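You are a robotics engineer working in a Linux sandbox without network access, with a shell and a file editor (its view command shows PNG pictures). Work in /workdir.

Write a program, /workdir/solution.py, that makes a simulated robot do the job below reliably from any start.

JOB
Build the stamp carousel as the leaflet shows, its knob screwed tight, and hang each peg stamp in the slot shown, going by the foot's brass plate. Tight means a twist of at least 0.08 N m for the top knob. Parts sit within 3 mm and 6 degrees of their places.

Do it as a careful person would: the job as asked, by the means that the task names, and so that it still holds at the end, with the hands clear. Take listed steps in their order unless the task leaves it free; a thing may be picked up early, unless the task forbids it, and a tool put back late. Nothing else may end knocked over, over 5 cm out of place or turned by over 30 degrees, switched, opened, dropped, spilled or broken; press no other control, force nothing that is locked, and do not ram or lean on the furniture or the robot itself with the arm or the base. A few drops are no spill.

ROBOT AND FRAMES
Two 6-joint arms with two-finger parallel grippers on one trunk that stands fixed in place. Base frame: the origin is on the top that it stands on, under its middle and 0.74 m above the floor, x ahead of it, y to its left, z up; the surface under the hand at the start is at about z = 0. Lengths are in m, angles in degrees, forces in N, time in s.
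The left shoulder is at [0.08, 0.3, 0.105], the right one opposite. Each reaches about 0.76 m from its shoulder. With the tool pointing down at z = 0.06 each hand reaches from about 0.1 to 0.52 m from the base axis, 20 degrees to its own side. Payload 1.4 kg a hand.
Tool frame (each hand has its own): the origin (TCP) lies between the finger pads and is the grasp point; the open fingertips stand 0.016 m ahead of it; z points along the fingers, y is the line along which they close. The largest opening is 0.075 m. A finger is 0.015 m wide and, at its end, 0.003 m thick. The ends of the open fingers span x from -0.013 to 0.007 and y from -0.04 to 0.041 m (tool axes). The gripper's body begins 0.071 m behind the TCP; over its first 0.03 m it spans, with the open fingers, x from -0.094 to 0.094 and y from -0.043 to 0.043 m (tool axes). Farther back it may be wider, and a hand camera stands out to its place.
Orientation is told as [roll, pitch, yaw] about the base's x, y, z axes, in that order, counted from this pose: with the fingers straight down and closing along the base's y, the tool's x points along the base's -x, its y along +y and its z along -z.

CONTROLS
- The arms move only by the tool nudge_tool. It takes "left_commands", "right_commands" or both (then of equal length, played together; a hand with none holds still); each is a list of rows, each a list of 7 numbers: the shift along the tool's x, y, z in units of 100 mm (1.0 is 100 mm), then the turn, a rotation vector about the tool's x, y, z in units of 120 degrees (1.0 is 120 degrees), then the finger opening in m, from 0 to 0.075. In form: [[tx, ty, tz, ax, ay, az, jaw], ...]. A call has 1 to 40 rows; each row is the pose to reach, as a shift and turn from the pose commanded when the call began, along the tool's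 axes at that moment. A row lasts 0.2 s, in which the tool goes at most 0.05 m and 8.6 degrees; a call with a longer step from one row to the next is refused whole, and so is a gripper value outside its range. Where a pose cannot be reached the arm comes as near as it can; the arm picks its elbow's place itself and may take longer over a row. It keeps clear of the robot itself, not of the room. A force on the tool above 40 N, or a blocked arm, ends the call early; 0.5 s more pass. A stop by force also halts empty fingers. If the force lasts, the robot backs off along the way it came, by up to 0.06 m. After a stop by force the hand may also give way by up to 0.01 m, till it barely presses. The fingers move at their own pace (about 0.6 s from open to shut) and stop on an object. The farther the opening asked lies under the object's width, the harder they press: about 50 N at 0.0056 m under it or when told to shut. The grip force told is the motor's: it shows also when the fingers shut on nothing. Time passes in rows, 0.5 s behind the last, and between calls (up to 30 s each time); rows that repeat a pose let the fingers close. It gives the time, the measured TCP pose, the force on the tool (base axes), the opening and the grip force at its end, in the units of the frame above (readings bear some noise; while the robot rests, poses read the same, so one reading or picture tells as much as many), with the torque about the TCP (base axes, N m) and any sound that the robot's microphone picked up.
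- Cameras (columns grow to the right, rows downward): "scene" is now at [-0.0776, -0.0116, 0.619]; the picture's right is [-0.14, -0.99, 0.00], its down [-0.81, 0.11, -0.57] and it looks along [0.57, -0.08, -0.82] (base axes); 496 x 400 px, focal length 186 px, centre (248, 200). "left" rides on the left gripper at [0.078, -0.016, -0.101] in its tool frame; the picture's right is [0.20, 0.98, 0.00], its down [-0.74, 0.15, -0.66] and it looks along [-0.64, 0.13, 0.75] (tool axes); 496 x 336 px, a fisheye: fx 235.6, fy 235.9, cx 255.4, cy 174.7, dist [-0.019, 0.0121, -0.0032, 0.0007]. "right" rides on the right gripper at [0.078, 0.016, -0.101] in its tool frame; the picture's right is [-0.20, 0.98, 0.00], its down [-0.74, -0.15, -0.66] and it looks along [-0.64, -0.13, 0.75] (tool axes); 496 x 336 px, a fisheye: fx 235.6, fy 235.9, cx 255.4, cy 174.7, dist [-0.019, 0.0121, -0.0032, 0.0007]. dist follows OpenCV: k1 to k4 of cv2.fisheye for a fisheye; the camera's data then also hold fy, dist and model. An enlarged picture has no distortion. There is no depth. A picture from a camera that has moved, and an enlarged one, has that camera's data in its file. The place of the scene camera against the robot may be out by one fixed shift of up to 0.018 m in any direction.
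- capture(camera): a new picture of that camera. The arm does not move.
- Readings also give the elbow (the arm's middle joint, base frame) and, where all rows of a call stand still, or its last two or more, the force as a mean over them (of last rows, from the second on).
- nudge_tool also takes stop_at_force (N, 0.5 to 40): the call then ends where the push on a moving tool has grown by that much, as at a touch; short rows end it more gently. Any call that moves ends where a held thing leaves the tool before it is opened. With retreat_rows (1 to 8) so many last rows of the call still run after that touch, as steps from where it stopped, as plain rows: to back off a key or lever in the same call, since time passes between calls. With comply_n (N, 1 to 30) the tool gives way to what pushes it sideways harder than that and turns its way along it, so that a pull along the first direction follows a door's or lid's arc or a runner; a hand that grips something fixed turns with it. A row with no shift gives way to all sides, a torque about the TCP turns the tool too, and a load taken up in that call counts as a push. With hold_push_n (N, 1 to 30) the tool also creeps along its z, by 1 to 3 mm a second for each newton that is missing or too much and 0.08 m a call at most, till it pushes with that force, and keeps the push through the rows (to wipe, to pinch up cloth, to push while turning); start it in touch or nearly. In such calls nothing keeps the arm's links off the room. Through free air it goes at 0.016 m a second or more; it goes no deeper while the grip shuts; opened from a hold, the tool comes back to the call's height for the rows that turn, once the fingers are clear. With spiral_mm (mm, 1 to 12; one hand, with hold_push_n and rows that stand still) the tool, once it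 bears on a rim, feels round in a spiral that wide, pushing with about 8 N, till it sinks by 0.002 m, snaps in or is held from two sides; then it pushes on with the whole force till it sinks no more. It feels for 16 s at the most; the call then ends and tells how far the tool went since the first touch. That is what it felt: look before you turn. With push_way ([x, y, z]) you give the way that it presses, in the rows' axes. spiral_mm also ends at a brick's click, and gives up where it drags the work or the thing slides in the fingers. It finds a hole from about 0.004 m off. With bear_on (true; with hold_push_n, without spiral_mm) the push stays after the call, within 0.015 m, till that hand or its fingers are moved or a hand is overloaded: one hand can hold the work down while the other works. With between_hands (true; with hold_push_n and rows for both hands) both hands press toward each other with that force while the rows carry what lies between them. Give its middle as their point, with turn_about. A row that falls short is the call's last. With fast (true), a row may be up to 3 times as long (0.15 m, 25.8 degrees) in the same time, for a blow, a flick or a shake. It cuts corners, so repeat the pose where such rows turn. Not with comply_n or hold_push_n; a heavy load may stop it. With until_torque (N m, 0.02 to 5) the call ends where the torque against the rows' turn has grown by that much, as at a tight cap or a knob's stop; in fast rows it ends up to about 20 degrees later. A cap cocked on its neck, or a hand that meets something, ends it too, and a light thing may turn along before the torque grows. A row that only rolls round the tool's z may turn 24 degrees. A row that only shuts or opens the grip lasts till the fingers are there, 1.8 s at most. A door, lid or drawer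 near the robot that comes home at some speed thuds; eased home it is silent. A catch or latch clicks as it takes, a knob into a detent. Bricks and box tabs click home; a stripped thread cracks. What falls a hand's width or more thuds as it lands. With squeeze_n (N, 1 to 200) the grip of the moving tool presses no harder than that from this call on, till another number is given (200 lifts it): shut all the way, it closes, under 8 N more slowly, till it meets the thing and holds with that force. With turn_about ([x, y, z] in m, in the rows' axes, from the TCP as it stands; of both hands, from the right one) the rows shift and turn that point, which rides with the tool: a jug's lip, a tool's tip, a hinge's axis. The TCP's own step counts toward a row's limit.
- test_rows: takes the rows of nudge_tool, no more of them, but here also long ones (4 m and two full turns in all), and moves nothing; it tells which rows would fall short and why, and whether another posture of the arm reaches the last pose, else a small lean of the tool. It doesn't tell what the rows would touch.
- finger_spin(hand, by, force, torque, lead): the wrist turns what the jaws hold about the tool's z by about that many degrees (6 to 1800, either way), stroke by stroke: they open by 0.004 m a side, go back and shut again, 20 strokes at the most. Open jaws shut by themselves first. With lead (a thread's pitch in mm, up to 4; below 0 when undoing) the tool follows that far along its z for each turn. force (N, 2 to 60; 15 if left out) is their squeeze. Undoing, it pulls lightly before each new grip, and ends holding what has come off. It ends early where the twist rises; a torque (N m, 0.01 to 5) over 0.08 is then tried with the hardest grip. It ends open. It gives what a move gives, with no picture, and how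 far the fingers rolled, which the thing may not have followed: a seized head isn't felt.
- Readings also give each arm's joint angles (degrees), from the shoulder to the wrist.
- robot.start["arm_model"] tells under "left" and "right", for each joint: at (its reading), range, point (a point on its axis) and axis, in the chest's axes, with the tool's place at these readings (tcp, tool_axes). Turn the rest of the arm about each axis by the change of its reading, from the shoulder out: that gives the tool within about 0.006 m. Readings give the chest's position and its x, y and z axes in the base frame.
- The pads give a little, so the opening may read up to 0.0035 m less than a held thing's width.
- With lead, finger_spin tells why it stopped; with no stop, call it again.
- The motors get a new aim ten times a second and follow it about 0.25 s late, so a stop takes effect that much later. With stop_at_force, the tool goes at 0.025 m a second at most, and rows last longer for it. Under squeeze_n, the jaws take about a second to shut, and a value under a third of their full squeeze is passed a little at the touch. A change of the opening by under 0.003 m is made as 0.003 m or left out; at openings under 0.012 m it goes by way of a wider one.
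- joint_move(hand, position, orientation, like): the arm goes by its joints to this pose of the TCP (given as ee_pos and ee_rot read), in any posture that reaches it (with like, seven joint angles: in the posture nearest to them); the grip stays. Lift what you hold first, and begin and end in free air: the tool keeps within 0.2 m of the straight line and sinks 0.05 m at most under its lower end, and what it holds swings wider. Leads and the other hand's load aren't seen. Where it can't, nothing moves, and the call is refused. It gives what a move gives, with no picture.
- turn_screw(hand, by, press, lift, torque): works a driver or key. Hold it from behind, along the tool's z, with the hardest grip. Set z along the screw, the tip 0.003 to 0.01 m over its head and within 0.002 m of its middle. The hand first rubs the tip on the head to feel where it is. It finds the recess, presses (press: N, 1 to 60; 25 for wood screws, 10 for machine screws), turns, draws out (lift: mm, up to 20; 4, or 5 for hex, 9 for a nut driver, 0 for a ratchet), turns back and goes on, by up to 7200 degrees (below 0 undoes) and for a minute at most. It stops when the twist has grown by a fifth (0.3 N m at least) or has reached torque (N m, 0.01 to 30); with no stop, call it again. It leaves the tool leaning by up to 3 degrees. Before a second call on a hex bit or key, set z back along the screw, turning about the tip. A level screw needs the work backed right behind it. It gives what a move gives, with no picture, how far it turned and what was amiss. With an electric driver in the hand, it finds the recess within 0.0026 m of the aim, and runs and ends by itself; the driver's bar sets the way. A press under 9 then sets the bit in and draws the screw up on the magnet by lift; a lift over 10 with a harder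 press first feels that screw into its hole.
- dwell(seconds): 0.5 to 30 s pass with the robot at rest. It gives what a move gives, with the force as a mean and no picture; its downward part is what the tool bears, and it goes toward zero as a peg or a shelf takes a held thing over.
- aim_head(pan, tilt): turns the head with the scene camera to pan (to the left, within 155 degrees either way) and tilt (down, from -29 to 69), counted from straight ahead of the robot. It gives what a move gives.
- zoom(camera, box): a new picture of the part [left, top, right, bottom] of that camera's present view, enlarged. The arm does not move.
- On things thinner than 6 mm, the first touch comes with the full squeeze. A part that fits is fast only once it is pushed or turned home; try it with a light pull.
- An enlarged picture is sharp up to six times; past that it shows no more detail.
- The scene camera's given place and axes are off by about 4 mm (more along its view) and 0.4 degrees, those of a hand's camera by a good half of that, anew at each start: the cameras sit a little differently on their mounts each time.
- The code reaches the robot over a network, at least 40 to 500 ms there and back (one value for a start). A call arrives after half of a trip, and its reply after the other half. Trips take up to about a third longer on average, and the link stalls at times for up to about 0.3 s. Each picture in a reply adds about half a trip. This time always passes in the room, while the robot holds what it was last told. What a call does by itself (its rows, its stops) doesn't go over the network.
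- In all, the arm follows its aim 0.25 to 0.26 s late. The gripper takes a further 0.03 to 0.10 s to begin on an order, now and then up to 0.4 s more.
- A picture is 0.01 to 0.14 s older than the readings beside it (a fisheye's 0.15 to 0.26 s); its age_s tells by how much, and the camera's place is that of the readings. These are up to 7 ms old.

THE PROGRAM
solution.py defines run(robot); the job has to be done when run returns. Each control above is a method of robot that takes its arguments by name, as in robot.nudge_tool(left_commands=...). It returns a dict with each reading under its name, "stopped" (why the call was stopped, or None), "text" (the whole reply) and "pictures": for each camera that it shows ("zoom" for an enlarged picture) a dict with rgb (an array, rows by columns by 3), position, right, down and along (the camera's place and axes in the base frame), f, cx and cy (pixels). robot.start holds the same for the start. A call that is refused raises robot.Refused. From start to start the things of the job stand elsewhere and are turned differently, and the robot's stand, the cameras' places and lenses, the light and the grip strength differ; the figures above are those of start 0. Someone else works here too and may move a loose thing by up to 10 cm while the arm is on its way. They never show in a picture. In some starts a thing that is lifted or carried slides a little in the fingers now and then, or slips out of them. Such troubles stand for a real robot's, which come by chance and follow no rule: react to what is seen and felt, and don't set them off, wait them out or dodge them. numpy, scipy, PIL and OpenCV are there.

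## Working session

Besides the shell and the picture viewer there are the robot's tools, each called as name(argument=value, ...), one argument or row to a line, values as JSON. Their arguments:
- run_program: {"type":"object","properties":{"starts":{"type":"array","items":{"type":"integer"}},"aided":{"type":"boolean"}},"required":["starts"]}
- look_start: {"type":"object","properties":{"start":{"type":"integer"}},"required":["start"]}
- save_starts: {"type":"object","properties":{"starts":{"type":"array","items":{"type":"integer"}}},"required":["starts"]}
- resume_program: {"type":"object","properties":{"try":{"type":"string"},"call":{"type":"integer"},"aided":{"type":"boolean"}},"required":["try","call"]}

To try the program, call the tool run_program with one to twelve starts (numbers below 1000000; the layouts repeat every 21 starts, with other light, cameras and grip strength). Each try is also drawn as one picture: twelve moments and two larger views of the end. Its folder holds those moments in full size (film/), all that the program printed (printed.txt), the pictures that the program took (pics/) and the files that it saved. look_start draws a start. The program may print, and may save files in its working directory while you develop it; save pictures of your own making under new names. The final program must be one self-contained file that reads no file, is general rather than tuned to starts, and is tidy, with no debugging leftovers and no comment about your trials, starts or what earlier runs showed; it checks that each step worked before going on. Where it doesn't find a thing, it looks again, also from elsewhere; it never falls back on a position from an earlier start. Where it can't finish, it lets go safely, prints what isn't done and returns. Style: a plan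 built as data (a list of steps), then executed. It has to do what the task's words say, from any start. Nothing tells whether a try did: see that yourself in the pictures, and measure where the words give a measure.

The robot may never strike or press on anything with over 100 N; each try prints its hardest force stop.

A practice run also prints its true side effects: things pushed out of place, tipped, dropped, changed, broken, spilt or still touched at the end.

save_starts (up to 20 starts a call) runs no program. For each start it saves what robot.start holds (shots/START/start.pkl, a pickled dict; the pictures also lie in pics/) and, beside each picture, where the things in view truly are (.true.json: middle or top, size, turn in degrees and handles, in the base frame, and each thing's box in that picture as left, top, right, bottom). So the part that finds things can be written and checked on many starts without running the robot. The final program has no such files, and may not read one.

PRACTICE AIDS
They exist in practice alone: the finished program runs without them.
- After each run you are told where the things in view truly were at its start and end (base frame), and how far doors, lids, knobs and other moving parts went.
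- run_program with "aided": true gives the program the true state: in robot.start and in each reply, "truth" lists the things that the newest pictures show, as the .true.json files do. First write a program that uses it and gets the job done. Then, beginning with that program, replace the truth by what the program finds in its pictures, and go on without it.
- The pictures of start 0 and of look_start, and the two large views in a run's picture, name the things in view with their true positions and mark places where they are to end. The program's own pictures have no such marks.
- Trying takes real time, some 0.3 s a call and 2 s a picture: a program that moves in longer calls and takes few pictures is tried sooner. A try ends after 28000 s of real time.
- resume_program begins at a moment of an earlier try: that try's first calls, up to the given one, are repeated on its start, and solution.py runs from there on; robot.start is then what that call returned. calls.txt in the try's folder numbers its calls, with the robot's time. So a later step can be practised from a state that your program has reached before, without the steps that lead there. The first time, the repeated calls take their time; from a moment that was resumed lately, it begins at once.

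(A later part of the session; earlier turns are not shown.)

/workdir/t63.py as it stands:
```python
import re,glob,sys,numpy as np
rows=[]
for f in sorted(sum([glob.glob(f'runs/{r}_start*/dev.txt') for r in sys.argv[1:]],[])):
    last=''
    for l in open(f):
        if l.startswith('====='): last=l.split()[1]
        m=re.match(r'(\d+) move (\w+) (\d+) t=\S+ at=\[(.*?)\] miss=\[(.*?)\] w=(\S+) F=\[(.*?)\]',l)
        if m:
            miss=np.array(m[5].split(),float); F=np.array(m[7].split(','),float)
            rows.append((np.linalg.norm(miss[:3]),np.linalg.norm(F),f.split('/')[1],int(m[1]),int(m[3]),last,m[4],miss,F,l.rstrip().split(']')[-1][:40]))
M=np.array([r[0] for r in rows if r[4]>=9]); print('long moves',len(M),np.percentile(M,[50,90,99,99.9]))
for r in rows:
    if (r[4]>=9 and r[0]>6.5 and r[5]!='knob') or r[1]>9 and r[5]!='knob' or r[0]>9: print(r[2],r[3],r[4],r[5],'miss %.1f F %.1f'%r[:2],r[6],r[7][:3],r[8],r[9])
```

run_program(
  starts=[102,105,106,107,108,109,110,111,112,113,114,115],
)

```text
start 102: the program ran to its end; ended at 1080 s after 618 calls; force stops 0; side effects: none; picture: runs/045_start102/film.png
truly, at the start (base frame, m): carousel foot middle [0.313, 0.013, 0.073], turned -85.0 degrees; brass collar middle [0.397, 0.287, 0.004], turned 174.0 degrees; spindle sleeve middle [0.431, 0.19, 0.018], turned 171.0 degrees; large slotted wheel middle [0.417, -0.216, 0.009], turned -100.0 degrees; spindle sleeve middle [0.484, 0.068, 0.018], turned 149.0 degrees; small slotted wheel middle [0.153, -0.064, 0.009], turned -109.0 degrees; brass collar middle [0.483, 0.166, 0.004], turned -161.0 degrees; large red peg stamp middle [0.164, 0.092, 0.027], turned -151.0 degrees; large orange peg stamp middle [0.377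, 0.219, 0.027], turned -179.0 degrees; large yellow peg stamp middle [0.189, 0.291, 0.027], turned 168.0 degrees; large green peg stamp middle [0.331, 0.119, 0.027], turned 161.0 degrees; large teal peg stamp middle [0.179, 0.039, 0.027], turned -161.0 degrees; large blue peg stamp middle [0.265, 0.13, 0.027], turned 164.0 degrees; large purple peg stamp middle [0.214, 0.211, 0.027], turned 148.0 degrees; large pink peg stamp middle [0.468, 0.249, 0.027], turned 154.0 degrees; small white peg stamp middle [0.287, -0.235, 0.024], turned 170.0 degrees
truly, at the end (base frame, m): carousel foot middle [0.373, 0.007, 0.073], turned -86.0 degrees; brass collar middle [0.372, 0.007, 0.132], turned 49.0 degrees; spindle sleeve middle [0.373, 0.007, 0.092], turned 146.0 degrees; large slotted wheel middle [0.373, 0.007, 0.065], turned -85.0 degrees; small slotted wheel middle [0.372, 0.007, 0.119], turned -86.0 degrees; large red peg stamp middle [0.314, -0.022, 0.053], turned 157.0 degrees; large orange peg stamp middle [0.353, -0.055, 0.053], turned 92.0 degrees; large yellow peg stamp middle [0.403, -0.051, 0.053], turned 43.0 degrees; large green peg stamp middle [0.434, -0.013, 0.053], turned -178.0 degrees; large blue peg stamp middle [0.392, 0.069, 0.053], turned 106.0 degrees; large purple peg stamp middle [0.342, 0.065, 0.053], turned 85.0 degrees; large pink peg stamp middle [0.31, 0.028, 0.053], turned 146.0 degrees; small white peg stamp middle [0.335, 0.004, 0.109], turned 165.0 degrees; small black peg stamp middle [0.374, -0.03, 0.109], turned -105.0 degrees; small grey peg stamp middle [0.41, 0.009, 0.109], turned -43.0 degrees; small brown peg stamp middle [0.369, 0.044, 0.109], turned -161.0 degrees
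the lower collar: collar2 has slipped out of the fingers
The carousel is built.

start 105: the program ran to its end; ended at 1135 s after 595 calls; force stops 0; side effects: none; picture: runs/045_start105/film.png
truly, at the start (base frame, m): carousel foot middle [0.327, 0.029, 0.073], turned -89.0 degrees; brass collar middle [0.494, 0.284, 0.004], turned -178.0 degrees; spindle sleeve middle [0.445, 0.148, 0.018], turned -152.0 degrees; large slotted wheel middle [0.417, -0.214, 0.009], turned -84.0 degrees; spindle sleeve middle [0.414, 0.102, 0.018], turned 164.0 degrees; small slotted wheel middle [0.175, -0.101, 0.009], turned -64.0 degrees; brass collar middle [0.399, 0.263, 0.004], turned -164.0 degrees; large red peg stamp middle [0.181, 0.091, 0.027], turned -163.0 degrees; large orange peg stamp middle [0.335, 0.23, 0.027], turned -166.0 degrees; large yellow peg stamp middle [0.191, 0.216, 0.027], turned -179.0 degrees; large green peg stamp middle [0.34, 0.122, 0.027], turned -167.0 degrees; large teal peg stamp middle [0.273, 0.153, 0.027], turned -179.0 degrees; large blue peg stamp middle [0.352, 0.177, 0.027], turned 171.0 degrees; large purple peg stamp middle [0.275, 0.259, 0.027], turned 169.0 degrees; large pink peg stamp middle [0.33, 0.279, 0.027], turned 178.0 degrees; small white peg stamp middle [0.286, -0.186, 0.024], turned 172.0 degrees
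truly, at the end (base frame, m): carousel foot middle [0.327, 0.029, 0.073], turned -89.0 degrees; brass collar middle [0.327, 0.029, 0.132], turned 63.0 degrees; spindle sleeve middle [0.328, 0.029, 0.092], turned -171.0 degrees; large slotted wheel middle [0.327, 0.028, 0.065], turned -88.0 degrees; small slotted wheel middle [0.327, 0.029, 0.119], turned 1.0 degrees; large red peg stamp middle [0.268, 0.002, 0.053], turned 152.0 degrees; large orange peg stamp middle [0.304, -0.033, 0.053], turned 120.0 degrees; large yellow peg stamp middle [0.355, -0.031, 0.053], turned 124.0 degrees; large green peg stamp middle [0.388, 0.004, 0.053], turned -149.0 degrees; large teal peg stamp middle [0.387, 0.055, 0.053], turned -114.0 degrees; large blue peg stamp middle [0.351, 0.089, 0.053], turned 90.0 degrees; large purple peg stamp middle [0.301, 0.088, 0.053], turned 103.0 degrees; large pink peg stamp middle [0.267, 0.052, 0.053], turned 157.0 degrees; small white peg stamp middle [0.29, 0.028, 0.109], turned 165.0 degrees; small black peg stamp middle [0.327, -0.008, 0.109], turned -130.0 degrees; small grey peg stamp middle [0.364, 0.029, 0.109], turned -134.0 degrees
the large orange stamp: orange needs a second look
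The carousel is built.

start 106: the program ran to its end; ended at 1140 s after 607 calls; force stops 0; side effects: none; picture: runs/045_start106/film.png
truly, at the start (base frame, m): carousel foot middle [0.331, 0.022, 0.073], turned -82.0 degrees; brass collar middle [0.482, 0.215, 0.004], turned -162.0 degrees; spindle sleeve middle [0.403, 0.204, 0.018], turned -167.0 degrees; large slotted wheel middle [0.418, -0.216, 0.009], turned -98.0 degrees; spindle sleeve middle [0.491, 0.016, 0.018], turned 146.0 degrees; small slotted wheel middle [0.14, -0.038, 0.009], turned -107.0 degrees; brass collar middle [0.418, 0.247, 0.004], turned -168.0 degrees; large red peg stamp middle [0.221, 0.101, 0.027], turned -159.0 degrees; large orange peg stamp middle [0.328, 0.24, 0.027], turned -179.0 degrees; large yellow peg stamp middle [0.214, 0.264, 0.027], turned 170.0 degrees; large green peg stamp middle [0.343, 0.141, 0.027], turned -176.0 degrees; large teal peg stamp middle [0.167, 0.071, 0.027], turned 167.0 degrees; large blue peg stamp middle [0.336, 0.189, 0.027], turned 169.0 degrees; large purple peg stamp middle [0.216, 0.208, 0.027], turned 150.0 degrees; large pink peg stamp middle [0.284, 0.158, 0.027], turned 171.0 degrees; small white peg stamp middle [0.281, -0.207, 0.024], turned 171.0 degrees
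truly, at the end (base frame, m): carousel foot middle [0.33, 0.022, 0.073], turned -82.0 degrees; brass collar middle [0.33, 0.022, 0.132], turned 155.0 degrees; spindle sleeve middle [0.33, 0.022, 0.092], turned 161.0 degrees; large slotted wheel middle [0.33, 0.022, 0.065], turned -82.0 degrees; small slotted wheel middle [0.33, 0.022, 0.119], turned -82.0 degrees; large red peg stamp middle [0.274, -0.011, 0.053], turned 161.0 degrees; large orange peg stamp middle [0.315, -0.041, 0.053], turned 106.0 degrees; large yellow peg stamp middle [0.364, -0.034, 0.053], turned 102.0 degrees; large green peg stamp middle [0.394, 0.007, 0.053], turned -139.0 degrees; large blue peg stamp middle [0.345, 0.086, 0.053], turned 85.0 degrees; large purple peg stamp middle [0.297, 0.078, 0.053], turned 101.0 degrees; large pink peg stamp middle [0.267, 0.039, 0.053], turned -171.0 degrees; small white peg stamp middle [0.293, 0.017, 0.109], turned 159.0 degrees; small black peg stamp middle [0.335, -0.015, 0.109], turned -103.0 degrees; small grey peg stamp middle [0.367, 0.027, 0.109], turned -133.0 degrees; small brown peg stamp middle [0.325, 0.059, 0.109], turned -169.0 degrees
The carousel is built.

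start 107: the program ran to its end; ended at 1251 s after 711 calls; force stops 0; side effects: none; picture: runs/045_start107/film.png
truly, at the start (base frame, m): carousel foot middle [0.349, 0.012, 0.073], turned -84.0 degrees; brass collar middle [0.488, 0.283, 0.004], turned 179.0 degrees; spindle sleeve middle [0.485, 0.1, 0.018], turned 168.0 degrees; large slotted wheel middle [0.405, -0.22, 0.009], turned -91.0 degrees; spindle sleeve middle [0.441, 0.042, 0.018], turned -170.0 degrees; small slotted wheel middle [0.144, -0.004, 0.009], turned -114.0 degrees; brass collar middle [0.407, 0.212, 0.004], turned 171.0 degrees; large red peg stamp middle [0.223, 0.12, 0.027], turned -170.0 degrees; large orange peg stamp middle [0.378, 0.269, 0.027], turned 166.0 degrees; large yellow peg stamp middle [0.261, 0.288, 0.027], turned 149.0 degrees; large green peg stamp middle [0.329, 0.134, 0.027], turned -163.0 degrees; large teal peg stamp middle [0.278, 0.166, 0.027], turned -177.0 degrees; large blue peg stamp middle [0.319, 0.225, 0.027], turned 157.0 degrees; large purple peg stamp middle [0.159, 0.129, 0.027], turned -149.0 degrees; large pink peg stamp middle [0.319, 0.304, 0.027], turned 176.0 degrees; small white peg stamp middle [0.271, -0.231, 0.024], turned 159.0 degrees
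truly, at the end (base frame, m): carousel foot middle [0.349, 0.012, 0.073], turned -84.0 degrees; brass collar middle [0.349, 0.011, 0.132], turned -80.0 degrees; spindle sleeve middle [0.349, 0.011, 0.092], turned 134.0 degrees; large slotted wheel middle [0.349, 0.012, 0.065], turned -84.0 degrees; small slotted wheel middle [0.349, 0.012, 0.119], turned -84.0 degrees; large red peg stamp middle [0.291, -0.02, 0.053], turned 150.0 degrees; large orange peg stamp middle [0.331, -0.051, 0.053], turned 79.0 degrees; large yellow peg stamp middle [0.38, -0.046, 0.053], turned 27.0 degrees; large green peg stamp middle [0.412, -0.006, 0.053], turned -135.0 degrees; large blue peg stamp middle [0.367, 0.074, 0.053], turned -168.0 degrees; large purple peg stamp middle [0.318, 0.069, 0.053], turned -170.0 degrees; large pink peg stamp middle [0.286, 0.031, 0.053], turned 69.0 degrees; small white peg stamp middle [0.311, 0.008, 0.109], turned 154.0 degrees; small black peg stamp middle [0.353, -0.025, 0.109], turned 20.0 degrees; small grey peg stamp middle [0.387, 0.016, 0.109], turned -75.0 degrees; small brown peg stamp middle [0.346, 0.049, 0.109], turned 158.0 degrees
the lower collar: collar2 has slipped out of the fingers
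the large blue stamp: blue has slipped out of the fingers
the upper collar: collar1 has slipped out of the fingers
the upper collar: collar1 was hard to reach
The carousel is built.

start 108: the program ran to its end; ended at 1155 s after 604 calls; force stops 0; side effects: none; picture: runs/045_start108/film.png
truly, at the start (base frame, m): carousel foot middle [0.34, 0.037, 0.073], turned -91.0 degrees; brass collar middle [0.497, 0.301, 0.004], turned 155.0 degrees; spindle sleeve middle [0.415, 0.201, 0.018], turned -160.0 degrees; large slotted wheel middle [0.419, -0.228, 0.009], turned -90.0 degrees; spindle sleeve middle [0.498, 0.11, 0.018], turned 154.0 degrees; small slotted wheel middle [0.171, 0.001, 0.009], turned -73.0 degrees; brass collar middle [0.467, 0.173, 0.004], turned -169.0 degrees; large red peg stamp middle [0.167, 0.112, 0.027], turned -165.0 degrees; large orange peg stamp middle [0.265, 0.173, 0.027], turned 179.0 degrees; large yellow peg stamp middle [0.223, 0.298, 0.027], turned 163.0 degrees; large green peg stamp middle [0.445, 0.014, 0.027], turned 171.0 degrees; large teal peg stamp middle [0.218, 0.132, 0.027], turned 168.0 degrees; large blue peg stamp middle [0.364, 0.224, 0.027], turned 164.0 degrees; large purple peg stamp middle [0.356, 0.133, 0.027], turned 176.0 degrees; large pink peg stamp middle [0.427, 0.278, 0.027], turned -177.0 degrees; small white peg stamp middle [0.25, -0.161, 0.024], turned -174.0 degrees
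truly, at the end (base frame, m): carousel foot middle [0.341, 0.037, 0.073], turned -91.0 degrees; brass collar middle [0.341, 0.037, 0.132], turned 74.0 degrees; large slotted wheel middle [0.341, 0.037, 0.065], turned -91.0 degrees; small slotted wheel middle [0.341, 0.037, 0.119], turned -91.0 degrees; large red peg stamp middle [0.28, 0.014, 0.053], turned -165.0 degrees; large orange peg stamp middle [0.314, -0.022, 0.053], turned 174.0 degrees; large yellow peg stamp middle [0.365, -0.023, 0.053], turned 64.0 degrees; large green peg stamp middle [0.401, 0.011, 0.053], turned 119.0 degrees; large teal peg stamp middle [0.402, 0.061, 0.053], turned -160.0 degrees; large blue peg stamp middle [0.367, 0.097, 0.053], turned 70.0 degrees; large purple peg stamp middle [0.317, 0.098, 0.053], turned -142.0 degrees; large pink peg stamp middle [0.281, 0.063, 0.053], turned 160.0 degrees; small white peg stamp middle [0.304, 0.038, 0.109], turned -105.0 degrees; small black peg stamp middle [0.34, 0.0, 0.109], turned -70.0 degrees; small grey peg stamp middle [0.378, 0.035, 0.109], turned -103.0 degrees; small brown peg stamp middle [0.342, 0.074, 0.109], turned -111.0 degrees
the large red stamp: red not found in its place
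the upper sleeve: sleeve1 has slipped out of the fingers
The carousel is built.

start 109: the program ran to its end; ended at 1073 s after 588 calls; force stops 0; side effects: none; picture: runs/045_start109/film.png
truly, at the start (base frame, m): carousel foot middle [0.325, 0.025, 0.073], turned -86.0 degrees; brass collar middle [0.478, 0.172, 0.004], turned 171.0 degrees; spindle sleeve middle [0.371, 0.136, 0.018], turned -178.0 degrees; large slotted wheel middle [0.42, -0.197, 0.009], turned -90.0 degrees; spindle sleeve middle [0.499, -0.027, 0.018], turned -145.0 degrees; small slotted wheel middle [0.162, -0.057, 0.009], turned -119.0 degrees; brass collar middle [0.444, 0.233, 0.004], turned 150.0 degrees; large red peg stamp middle [0.212, 0.076, 0.027], turned 154.0 degrees; large orange peg stamp middle [0.208, 0.14, 0.027], turned 165.0 degrees; large yellow peg stamp middle [0.207, 0.255, 0.027], turned -155.0 degrees; large green peg stamp middle [0.462, 0.049, 0.027], turned 146.0 degrees; large teal peg stamp middle [0.264, 0.149, 0.027], turned -176.0 degrees; large blue peg stamp middle [0.356, 0.192, 0.027], turned 179.0 degrees; large purple peg stamp middle [0.284, 0.214, 0.027], turned 147.0 degrees; large pink peg stamp middle [0.335, 0.29, 0.027], turned 161.0 degrees; small white peg stamp middle [0.249, -0.161, 0.024], turned -156.0 degrees
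truly, at the end (base frame, m): carousel foot middle [0.325, 0.025, 0.073], turned -86.0 degrees; large slotted wheel middle [0.325, 0.025, 0.065], turned -86.0 degrees; small slotted wheel middle [0.324, 0.025, 0.119], turned -86.0 degrees; brass collar middle [0.325, 0.025, 0.132], turned 125.0 degrees; large red peg stamp middle [0.267, -0.005, 0.053], turned 108.0 degrees; large orange peg stamp middle [0.305, -0.037, 0.053], turned 167.0 degrees; large yellow peg stamp middle [0.355, -0.033, 0.053], turned 131.0 degrees; large green peg stamp middle [0.387, 0.005, 0.053], turned 168.0 degrees; large teal peg stamp middle [0.383, 0.055, 0.053], turned -149.0 degrees; large blue peg stamp middle [0.346, 0.087, 0.053], turned 101.0 degrees; large purple peg stamp middle [0.296, 0.083, 0.053], turned 104.0 degrees; large pink peg stamp middle [0.263, 0.045, 0.053], turned 73.0 degrees; small white peg stamp middle [0.287, 0.022, 0.109], turned 177.0 degrees; small black peg stamp middle [0.327, -0.012, 0.109], turned -107.0 degrees; small grey peg stamp middle [0.362, 0.028, 0.109], turned -165.0 degrees; small brown peg stamp middle [0.322, 0.062, 0.109], turned -60.0 degrees
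The carousel is built.

start 110: the program ran to its end; ended at 1256 s after 608 calls; force stops 0; side effects: none; picture: runs/045_start110/film.png
truly, at the start (base frame, m): carousel foot middle [0.326, 0.022, 0.073], turned -84.0 degrees; brass collar middle [0.461, 0.22, 0.004], turned -179.0 degrees; spindle sleeve middle [0.427, 0.17, 0.018], turned 175.0 degrees; large slotted wheel middle [0.425, -0.188, 0.009], turned -95.0 degrees; spindle sleeve middle [0.492, 0.007, 0.018], turned 157.0 degrees; small slotted wheel middle [0.167, -0.051, 0.009], turned -99.0 degrees; brass collar middle [0.391, 0.243, 0.004], turned -146.0 degrees; large red peg stamp middle [0.204, 0.071, 0.027], turned 145.0 degrees; large orange peg stamp middle [0.259, 0.191, 0.027], turned -153.0 degrees; large yellow peg stamp middle [0.171, 0.176, 0.027], turned -177.0 degrees; large green peg stamp middle [0.344, 0.125, 0.027], turned -174.0 degrees; large teal peg stamp middle [0.249, 0.14, 0.027], turned -176.0 degrees; large blue peg stamp middle [0.338, 0.232, 0.027], turned 160.0 degrees; large purple peg stamp middle [0.341, 0.179, 0.027], turned -161.0 degrees; large pink peg stamp middle [0.229, 0.298, 0.027], turned 155.0 degrees; small white peg stamp middle [0.218, -0.151, 0.024], turned -172.0 degrees
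truly, at the end (base frame, m): carousel foot middle [0.326, 0.021, 0.073], turned -84.0 degrees; brass collar middle [0.326, 0.021, 0.132], turned 160.0 degrees; large slotted wheel middle [0.326, 0.021, 0.065], turned -85.0 degrees; small slotted wheel middle [0.326, 0.021, 0.119], turned -84.0 degrees; large red peg stamp middle [0.269, -0.01, 0.053], turned 103.0 degrees; large orange peg stamp middle [0.307, -0.042, 0.053], turned 149.0 degrees; large yellow peg stamp middle [0.357, -0.037, 0.053], turned -160.0 degrees; large green peg stamp middle [0.389, 0.002, 0.053], turned -81.0 degrees; large teal peg stamp middle [0.384, 0.051, 0.053], turned -138.0 degrees; large blue peg stamp middle [0.346, 0.083, 0.053], turned -166.0 degrees; large purple peg stamp middle [0.295, 0.079, 0.053], turned 157.0 degrees; large pink peg stamp middle [0.264, 0.041, 0.053], turned 68.0 degrees; small white peg stamp middle [0.289, 0.017, 0.109], turned -176.0 degrees; small black peg stamp middle [0.33, -0.016, 0.109], turned -120.0 degrees; small grey peg stamp middle [0.363, 0.026, 0.109], turned -126.0 degrees; small brown peg stamp middle [0.322, 0.058, 0.109], turned 162.0 degrees
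the lower collar: blue not found in its place
The carousel is built.

start 111: the program ran to its end; ended at 1029 s after 574 calls; force stops 0; side effects: none; picture: runs/045_start111/film.png
truly, at the start (base frame, m): carousel foot middle [0.32, 0.022, 0.073], turned -101.0 degrees; brass collar middle [0.462, 0.242, 0.004], turned -169.0 degrees; spindle sleeve middle [0.436, 0.138, 0.018], turned 166.0 degrees; large slotted wheel middle [0.414, -0.198, 0.009], turned -87.0 degrees; spindle sleeve middle [0.497, 0.005, 0.018], turned 162.0 degrees; small slotted wheel middle [0.156, 0.004, 0.009], turned -77.0 degrees; brass collar middle [0.397, 0.262, 0.004], turned 173.0 degrees; large red peg stamp middle [0.253, 0.18, 0.027], turned -150.0 degrees; large orange peg stamp middle [0.389, 0.215, 0.027], turned -175.0 degrees; large yellow peg stamp middle [0.199, 0.257, 0.027], turned -151.0 degrees; large green peg stamp middle [0.346, 0.122, 0.027], turned 167.0 degrees; large teal peg stamp middle [0.196, 0.11, 0.027], turned -171.0 degrees; large blue peg stamp middle [0.332, 0.189, 0.027], turned -143.0 degrees; large purple peg stamp middle [0.145, 0.135, 0.027], turned 164.0 degrees; large pink peg stamp middle [0.286, 0.28, 0.027], turned -163.0 degrees; small white peg stamp middle [0.168, -0.197, 0.024], turned 163.0 degrees
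truly, at the end (base frame, m): carousel foot middle [0.32, 0.022, 0.073], turned -101.0 degrees; brass collar middle [0.319, 0.022, 0.132], turned 151.0 degrees; large slotted wheel middle [0.32, 0.022, 0.065], turned -100.0 degrees; small slotted wheel middle [0.32, 0.022, 0.119], turned -102.0 degrees; large red peg stamp middle [0.256, 0.008, 0.053], turned -109.0 degrees; large orange peg stamp middle [0.284, -0.033, 0.053], turned 92.0 degrees; large yellow peg stamp middle [0.334, -0.042, 0.053], turned 120.0 degrees; large green peg stamp middle [0.375, -0.013, 0.053], turned -115.0 degrees; large teal peg stamp middle [0.384, 0.036, 0.053], turned -139.0 degrees; large blue peg stamp middle [0.355, 0.077, 0.053], turned -96.0 degrees; large purple peg stamp middle [0.306, 0.085, 0.053], turned 128.0 degrees; large pink peg stamp middle [0.265, 0.057, 0.053], turned 154.0 degrees; small white peg stamp middle [0.283, 0.029, 0.109], turned -129.0 degrees; small black peg stamp middle [0.312, -0.015, 0.109], turned -61.0 degrees; small grey peg stamp middle [0.356, 0.014, 0.109], turned -153.0 degrees; small brown peg stamp middle [0.327, 0.058, 0.109], turned 145.0 degrees
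The carousel is built.

start 112: the program ran to its end; ended at 1163 s after 599 calls; force stops 0; side effects: none; picture: runs/045_start112/film.png
truly, at the start (base frame, m): carousel foot middle [0.297, 0.026, 0.073], turned -76.0 degrees; brass collar middle [0.486, 0.19, 0.004], turned 165.0 degrees; spindle sleeve middle [0.416, 0.141, 0.018], turned 174.0 degrees; large slotted wheel middle [0.417, -0.175, 0.009], turned -96.0 degrees; spindle sleeve middle [0.506, 0.049, 0.018], turned -159.0 degrees; small slotted wheel middle [0.231, -0.129, 0.009], turned -83.0 degrees; brass collar middle [0.435, 0.227, 0.004], turned -150.0 degrees; large red peg stamp middle [0.176, 0.141, 0.027], turned 146.0 degrees; large orange peg stamp middle [0.25, 0.179, 0.027], turned 156.0 degrees; large yellow peg stamp middle [0.156, 0.199, 0.027], turned 175.0 degrees; large green peg stamp middle [0.339, 0.132, 0.027], turned -177.0 degrees; large teal peg stamp middle [0.403, 0.048, 0.027], turned 177.0 degrees; large blue peg stamp middle [0.317, 0.224, 0.027], turned -163.0 degrees; large purple peg stamp middle [0.23, 0.259, 0.027], turned 164.0 degrees; large pink peg stamp middle [0.317, 0.28, 0.027], turned -176.0 degrees; small white peg stamp middle [0.171, -0.22, 0.024], turned 154.0 degrees
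truly, at the end (base frame, m): carousel foot middle [0.296, 0.026, 0.073], turned -76.0 degrees; brass collar middle [0.297, 0.026, 0.132], turned 138.0 degrees; large slotted wheel middle [0.297, 0.026, 0.065], turned 14.0 degrees; small slotted wheel middle [0.297, 0.026, 0.119], turned -76.0 degrees; large red peg stamp middle [0.245, -0.013, 0.053], turned 112.0 degrees; large orange peg stamp middle [0.287, -0.039, 0.053], turned 105.0 degrees; large yellow peg stamp middle [0.335, -0.027, 0.053], turned 141.0 degrees; large green peg stamp middle [0.361, 0.016, 0.053], turned -114.0 degrees; large blue peg stamp middle [0.306, 0.091, 0.053], turned 109.0 degrees; large purple peg stamp middle [0.258, 0.079, 0.053], turned 100.0 degrees; large pink peg stamp middle [0.232, 0.036, 0.053], turned 166.0 degrees; small white peg stamp middle [0.26, 0.016, 0.109], turned 178.0 degrees; small black peg stamp middle [0.305, -0.01, 0.109], turned -58.0 degrees; small grey peg stamp middle [0.333, 0.034, 0.109], turned -112.0 degrees; small brown peg stamp middle [0.288, 0.062, 0.109], turned -60.0 degrees; top knob middle [0.296, 0.026, 0.148], turned -118.0 degrees
the large wheel: lwheel has slipped out of the fingers
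The carousel is built.

start 113: the program ran to its end; ended at 1043 s after 579 calls; force stops 0; side effects: none; picture: runs/045_start113/film.png
truly, at the start (base frame, m): carousel foot middle [0.353, 0.012, 0.073], turned -90.0 degrees; brass collar middle [0.496, 0.29, 0.004], turned -152.0 degrees; spindle sleeve middle [0.374, 0.12, 0.018], turned -159.0 degrees; large slotted wheel middle [0.423, -0.201, 0.009], turned -98.0 degrees; spindle sleeve middle [0.371, 0.169, 0.018], turned -178.0 degrees; small slotted wheel middle [0.193, -0.058, 0.009], turned -77.0 degrees; brass collar middle [0.476, 0.181, 0.004], turned 160.0 degrees; large red peg stamp middle [0.211, 0.194, 0.027], turned 176.0 degrees; large orange peg stamp middle [0.356, 0.249, 0.027], turned 169.0 degrees; large yellow peg stamp middle [0.15, 0.164, 0.027], turned 150.0 degrees; large green peg stamp middle [0.22, 0.082, 0.027], turned 143.0 degrees; large teal peg stamp middle [0.274, 0.187, 0.027], turned 155.0 degrees; large blue peg stamp middle [0.208, 0.142, 0.027], turned -179.0 degrees; large purple peg stamp middle [0.253, 0.282, 0.027], turned -142.0 degrees; large pink peg stamp middle [0.409, 0.213, 0.027], turned -161.0 degrees; small white peg stamp middle [0.267, -0.176, 0.024], turned 177.0 degrees
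truly, at the end (base frame, m): carousel foot middle [0.353, 0.012, 0.073], turned -90.0 degrees; brass collar middle [0.353, 0.012, 0.132], turned 47.0 degrees; large slotted wheel middle [0.353, 0.011, 0.065], turned -91.0 degrees; spindle sleeve middle [0.353, 0.011, 0.092], turned 161.0 degrees; small slotted wheel middle [0.353, 0.012, 0.119], turned -90.0 degrees; large red peg stamp middle [0.292, -0.013, 0.053], turned -163.0 degrees; large orange peg stamp middle [0.328, -0.049, 0.053], turned 75.0 degrees; large yellow peg stamp middle [0.377, -0.049, 0.053], turned -177.0 degrees; large green peg stamp middle [0.413, -0.014, 0.053], turned 79.0 degrees; large teal peg stamp middle [0.413, 0.036, 0.053], turned 177.0 degrees; large blue peg stamp middle [0.378, 0.072, 0.053], turned 128.0 degrees; large purple peg stamp middle [0.328, 0.072, 0.053], turned 151.0 degrees; large pink peg stamp middle [0.293, 0.037, 0.053], turned -174.0 degrees; small white peg stamp middle [0.315, 0.012, 0.109], turned 156.0 degrees; small black peg stamp middle [0.352, -0.026, 0.109], turned -144.0 degrees; small grey peg stamp middle [0.39, 0.011, 0.109], turned -171.0 degrees
The carousel is built.

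start 114: the program ran to its end; ended at 1308 s after 787 calls; force stops 0; side effects: none; picture: runs/045_start114/film.png
truly, at the start (base frame, m): carousel foot middle [0.356, 0.018, 0.073], turned -83.0 degrees; brass collar middle [0.43, 0.275, 0.004], turned 162.0 degrees; spindle sleeve middle [0.487, 0.062, 0.018], turned -152.0 degrees; large slotted wheel middle [0.41, -0.208, 0.009], turned -87.0 degrees; spindle sleeve middle [0.424, 0.167, 0.018], turned -180.0 degrees; small slotted wheel middle [0.162, -0.046, 0.009], turned -95.0 degrees; brass collar middle [0.48, 0.174, 0.004], turned -178.0 degrees; large red peg stamp middle [0.212, 0.082, 0.027], turned -160.0 degrees; large orange peg stamp middle [0.372, 0.237, 0.027], turned 169.0 degrees; large yellow peg stamp middle [0.183, 0.301, 0.027], turned 166.0 degrees; large green peg stamp middle [0.373, 0.123, 0.027], turned -170.0 degrees; large teal peg stamp middle [0.26, 0.082, 0.027], turned -174.0 degrees; large blue peg stamp middle [0.233, 0.145, 0.027], turned -168.0 degrees; large purple peg stamp middle [0.29, 0.138, 0.027], turned 172.0 degrees; large pink peg stamp middle [0.263, 0.194, 0.027], turned 172.0 degrees; small white peg stamp middle [0.272, -0.158, 0.024], turned -165.0 degrees
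truly, at the end (base frame, m): carousel foot middle [0.356, 0.018, 0.073], turned -83.0 degrees; brass collar middle [0.43, 0.275, 0.004], turned 162.0 degrees; large slotted wheel middle [0.356, 0.019, 0.065], turned -82.0 degrees; spindle sleeve middle [0.356, 0.019, 0.092], turned 157.0 degrees; small slotted wheel middle [0.243, -0.036, 0.03], turned -96.0 degrees; large red peg stamp middle [0.3, -0.015, 0.052], turned 162.0 degrees; large orange peg stamp middle [0.34, -0.045, 0.052], turned 95.0 degrees; large yellow peg stamp middle [0.389, -0.037, 0.053], turned 87.0 degrees; large green peg stamp middle [0.419, 0.002, 0.053], turned -83.0 degrees; large teal peg stamp middle [0.412, 0.052, 0.053], turned -133.0 degrees; large blue peg stamp middle [0.372, 0.082, 0.053], turned 138.0 degrees; large purple peg stamp middle [0.322, 0.074, 0.053], turned 145.0 degrees; large pink peg stamp middle [0.292, 0.035, 0.052], turned -172.0 degrees; small white peg stamp middle [0.272, -0.158, 0.024], turned -165.0 degrees; small black peg stamp middle [0.167, -0.246, 0.024], turned -165.0 degrees; small grey peg stamp middle [0.292, -0.225, 0.024], turned 153.0 degrees
the small wheel: swheel has slipped out of the fingers
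the small wheel: a part is not found
the small wheel: swheel not found in its place
the small wheel: swheel is not under the hand
the small wheel: a part is not found
the small wheel: swheel not found in its place
the small wheel: a part is not found
the small wheel: swheel is not under the hand
the small wheel: swheel not found in its place
the small wheel: swheel not found in its place
the small wheel: swheel not found in its place
the small wheel: there is no way to set swheel aside
clearing the hands: there is no way to set swheel aside
clearing the hands: there is no way to set swheel aside
clearing the hands: there is no way to set swheel aside
clearing the hands: there is no way to set swheel aside
clearing the hands: there is no way to set swheel aside
clearing the hands: there is no way to set swheel aside
clearing the hands: there is no way to set swheel aside
clearing the hands: there is no way to set swheel aside
clearing the hands: there is no way to set swheel aside
clearing the hands: there is no way to set swheel aside
clearing the hands: there is no way to set swheel aside
clearing the hands: there is no way to set swheel aside
Not done: the small wheel, the small white stamp, the small black stamp, the small grey stamp, the small brown stamp, the upper collar, the knob

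start 115: the program ran to its end; ended at 1120 s after 622 calls; force stops 0; side effects: none; picture: runs/045_start115/film.png
truly, at the start (base frame, m): carousel foot middle [0.316, 0.014, 0.073], turned -82.0 degrees; brass collar middle [0.471, 0.193, 0.004], turned -172.0 degrees; spindle sleeve middle [0.394, 0.187, 0.018], turned -172.0 degrees; large slotted wheel middle [0.418, -0.178, 0.009], turned -86.0 degrees; spindle sleeve middle [0.346, 0.189, 0.018], turned -179.0 degrees; small slotted wheel middle [0.169, -0.058, 0.009], turned -108.0 degrees; brass collar middle [0.423, 0.237, 0.004], turned -153.0 degrees; large red peg stamp middle [0.154, 0.118, 0.027], turned 177.0 degrees; large orange peg stamp middle [0.336, 0.234, 0.027], turned -174.0 degrees; large yellow peg stamp middle [0.173, 0.215, 0.027], turned -163.0 degrees; large green peg stamp middle [0.358, 0.13, 0.027], turned 149.0 degrees; large teal peg stamp middle [0.252, 0.115, 0.027], turned -156.0 degrees; large blue peg stamp middle [0.198, 0.057, 0.027], turned -172.0 degrees; large purple peg stamp middle [0.227, 0.251, 0.027], turned 162.0 degrees; large pink peg stamp middle [0.237, 0.171, 0.027], turned -145.0 degrees; small white peg stamp middle [0.266, -0.216, 0.024], turned 168.0 degrees
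truly, at the end (base frame, m): carousel foot middle [0.316, 0.014, 0.073], turned -82.0 degrees; brass collar middle [0.316, 0.014, 0.132], turned 10.0 degrees; large slotted wheel middle [0.317, 0.014, 0.065], turned -82.0 degrees; small slotted wheel middle [0.316, 0.014, 0.119], turned -82.0 degrees; large red peg stamp middle [0.261, -0.02, 0.053], turned 128.0 degrees; large orange peg stamp middle [0.3, -0.049, 0.053], turned 121.0 degrees; large yellow peg stamp middle [0.35, -0.043, 0.053], turned 146.0 degrees; large green peg stamp middle [0.38, -0.003, 0.053], turned 174.0 degrees; large blue peg stamp middle [0.333, 0.077, 0.053], turned 144.0 degrees; large purple peg stamp middle [0.284, 0.07, 0.053], turned -89.0 degrees; large pink peg stamp middle [0.253, 0.03, 0.053], turned -130.0 degrees; small white peg stamp middle [0.279, 0.009, 0.109], turned 173.0 degrees; small black peg stamp middle [0.322, -0.023, 0.109], turned -108.0 degrees; small grey peg stamp middle [0.354, 0.02, 0.109], turned -151.0 degrees; small brown peg stamp middle [0.312, 0.052, 0.109], turned -90.0 degrees; top knob middle [0.316, 0.014, 0.148], turned -153.0 degrees
the lower collar: collar2 not found in its place
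the large purple stamp: purple has slipped out of the fingers
The carousel is built.
```

```bash
cd /workdir; grep -n "=====\|PRINT\|^find\|FAILED" runs/045_start114/dev.txt | sed -n '14,200p' | cut -c1-200 | grep -v "clearing the hands" | head -70; echo; head -42 runs/045_start102/dev.txt | cut -c1-250 | grep -n "find\|PRINT\|foot"; python3 t63.py 045 2>&1 | tail -30 | cut -c1-200
```

```text
280:===== orange left tilt 22 spin 350 cost 4.8/0.0 at [373.  236.7   0. ] out [0. 0. 0.]
302:===== yellow left tilt 22 spin 30 cost 11.7/3.8 at [183.8 301.    0. ] out [0. 0. 0.]
327:===== sleeve1 left tilt 28 spin 340 cost 0.7/0.0 at [426. 167.   0.] out [0. 0. 0.]
352:===== swheel left tilt 28 spin 210 cost 0.7/0.0 at [164.2 -46.7   0. ] out [0. 0. 0.]
362:PRINT the small wheel: swheel has slipped out of the fingers
367:find scene zoom swheel:0.49
370:find right  swheel:0.33
374:find left  swheel:0.49
375:find left zoom swheel:0.13
378:find left  swheel:0.41
379:find left zoom swheel:0.17
382:find left  swheel:0.16
385:find left  swheel:0.48
386:find left zoom swheel:0.23
389:find left  swheel:0.42
390:find left zoom swheel:0.15
394:find right  swheel:0.61
395:find right zoom swheel:0.16
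398:find right  swheel:0.50
399:find right zoom swheel:0.51
402:find right  swheel:0.22
405:find right  swheel:0.49
406:find right zoom swheel:0.28
409:find right  swheel:0.53
410:find right zoom swheel:0.26
414:find left  swheel:0.00
417:find left  swheel:0.09
420:find left  swheel:0.32
423:find left  swheel:0.34
426:find left  swheel:0.38
430:find right  swheel:0.25
433:find right  swheel:0.36
436:find right  swheel:0.30
439:find right  swheel:0.36
441:PRINT the small wheel: a part is not found
443:find scene zoom swheel:0.49
446:find right  swheel:0.33
450:find left  swheel:0.44
451:find left zoom swheel:0.12
454:find left  swheel:0.46
455:find left zoom swheel:0.18
458:find left  swheel:0.15
461:find left  swheel:0.48
462:find left zoom swheel:0.22
465:find left  swheel:0.47
466:find left zoom swheel:0.17
470:find right  swheel:0.60
471:find right zoom swheel:0.23
474:find right  swheel:0.78@[363.4   9.6 131.7][0.  0.2 1. ]
476:===== swheel left tilt 28 spin 270 cost 5.9/3.1 at [363.4   9.6 131.7] out [  9.  -13.2   0. ]
479:find left  swheel:0.07
480:PRINT the small wheel: swheel not found in its place
483:find scene zoom swheel:0.47
486:find right  swheel:0.30
490:find left  swheel:0.47
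491:find left zoom swheel:0.13
494:find left  swheel:0.45
495:find left zoom swheel:0.16
498:find left  swheel:0.21
501:find left  swheel:0.46
502:find left zoom swheel:0.21
505:find left  swheel:0.46
506:find left zoom swheel:0.18
510:find right  swheel:0.61
511:find right zoom swheel:0.22
514:find right  swheel:0.67@[360.6   9.6 134.3][0.  0.2 1. ]
516:===== swheel right tilt 38 spin 130 cost 4.1/1.8 at [360.6   9.6 134.3] out [0. 0. 0.]
521:PRINT the small wheel: swheel is not under the hand
525:find scene zoom swheel:0.45
528:find right  swheel:0.28

3:find scene zoom foot:0.86 lwheel:0.96 swheel:0.90 red:0.95 orange:0.93 yellow:0.95 green:0.94 teal:0.98 blue:0.96 purple:0.97 pink:0.93 brown:0.98 black:0.93 grey:0.95 white:0.92 collar1:0.97 collar2:0.96 sleeve1:0.97 sleeve2:0.91 knob:0.89
15:18 see left full n=216 low=foot:0.17/60! dtool=[-0.6  0.7 -2.   0.6 -0.1 -0.3]
18:20 see left full n=224 low=foot:0.10/39! dtool=[ 1.1  1.2 -2.2  0.4 -0.1  0.1]
22:23 see right full n=234 low=foot:0.05/28! dtool=[11.1 -2.6 -2.9 -1.2  0.4  0.4]
25:25 see right full n=201 low=foot:0.12/40! dtool=[-0.6  1.   3.2  0.   0.3 -0.1]
31:29 see right full n=215 low=foot:0.19/58! dtool=[ 0.5 -1.7 -1.7 -0.7 -0.1  0.1]
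34:31 see right full n=241 low=foot:0.06/37! dtool=[ 0.7 -2.1 -1.3 -0.4 -0.3 -0.1]
36:38 see scene zoom n=917 low=foot:0.10/110!
37:find scene zoom foot:0.90@[385.1   8.2   0. ][0. 0. 1.]
38:END finding the parts calls 38 real 120 cpu 22
39:CHECKPOINT 39 finding the parts
long moves 1617 [  1.36381817   2.95904453   5.03375167 156.015898  ]
045_start102 606 16 knob miss 12.4 F 2.8 376.3   8.1 162.  [10.8  6.   0.5] [-1.2  2.5 -0.1]  stopped in row 3 (left hand): the torqu
045_start107 66 19 collar2 miss 198.7 F 0.9 404.  179.5  78.5 [ -55.1 -162.5  100.1] [ 0.7 -0.4  0.3]  stopped in row 4 (left hand): the held 
045_start107 238 16 blue miss 121.0 F 2.4 323.8 217.6 117.3 [  60.  -105.     2.9] [ 2.3 -0.6  0.4]  stopped in row 4 (left hand): the held 
045_start107 514 27 collar1 miss 216.9 F 1.1 465.3 202.6 174.4 [-115.3 -183.7    4.1] [ 0.5  0.5 -0.9] 
045_start114 333 19 swheel miss 129.4 F 0.9 241.5 -28.9 191.1 [117.1  55.   -4.1] [-0.3 -0.8 -0.1]  stopped in row 11 (left hand): the held
045_start115 285 14 purple miss 21.8 F 1.4 265.2 130.4 120.1 [  1.6 -21.7  -1.4] [0.8 0.7 0.9]  stopped in row 11 (left hand): the held
```

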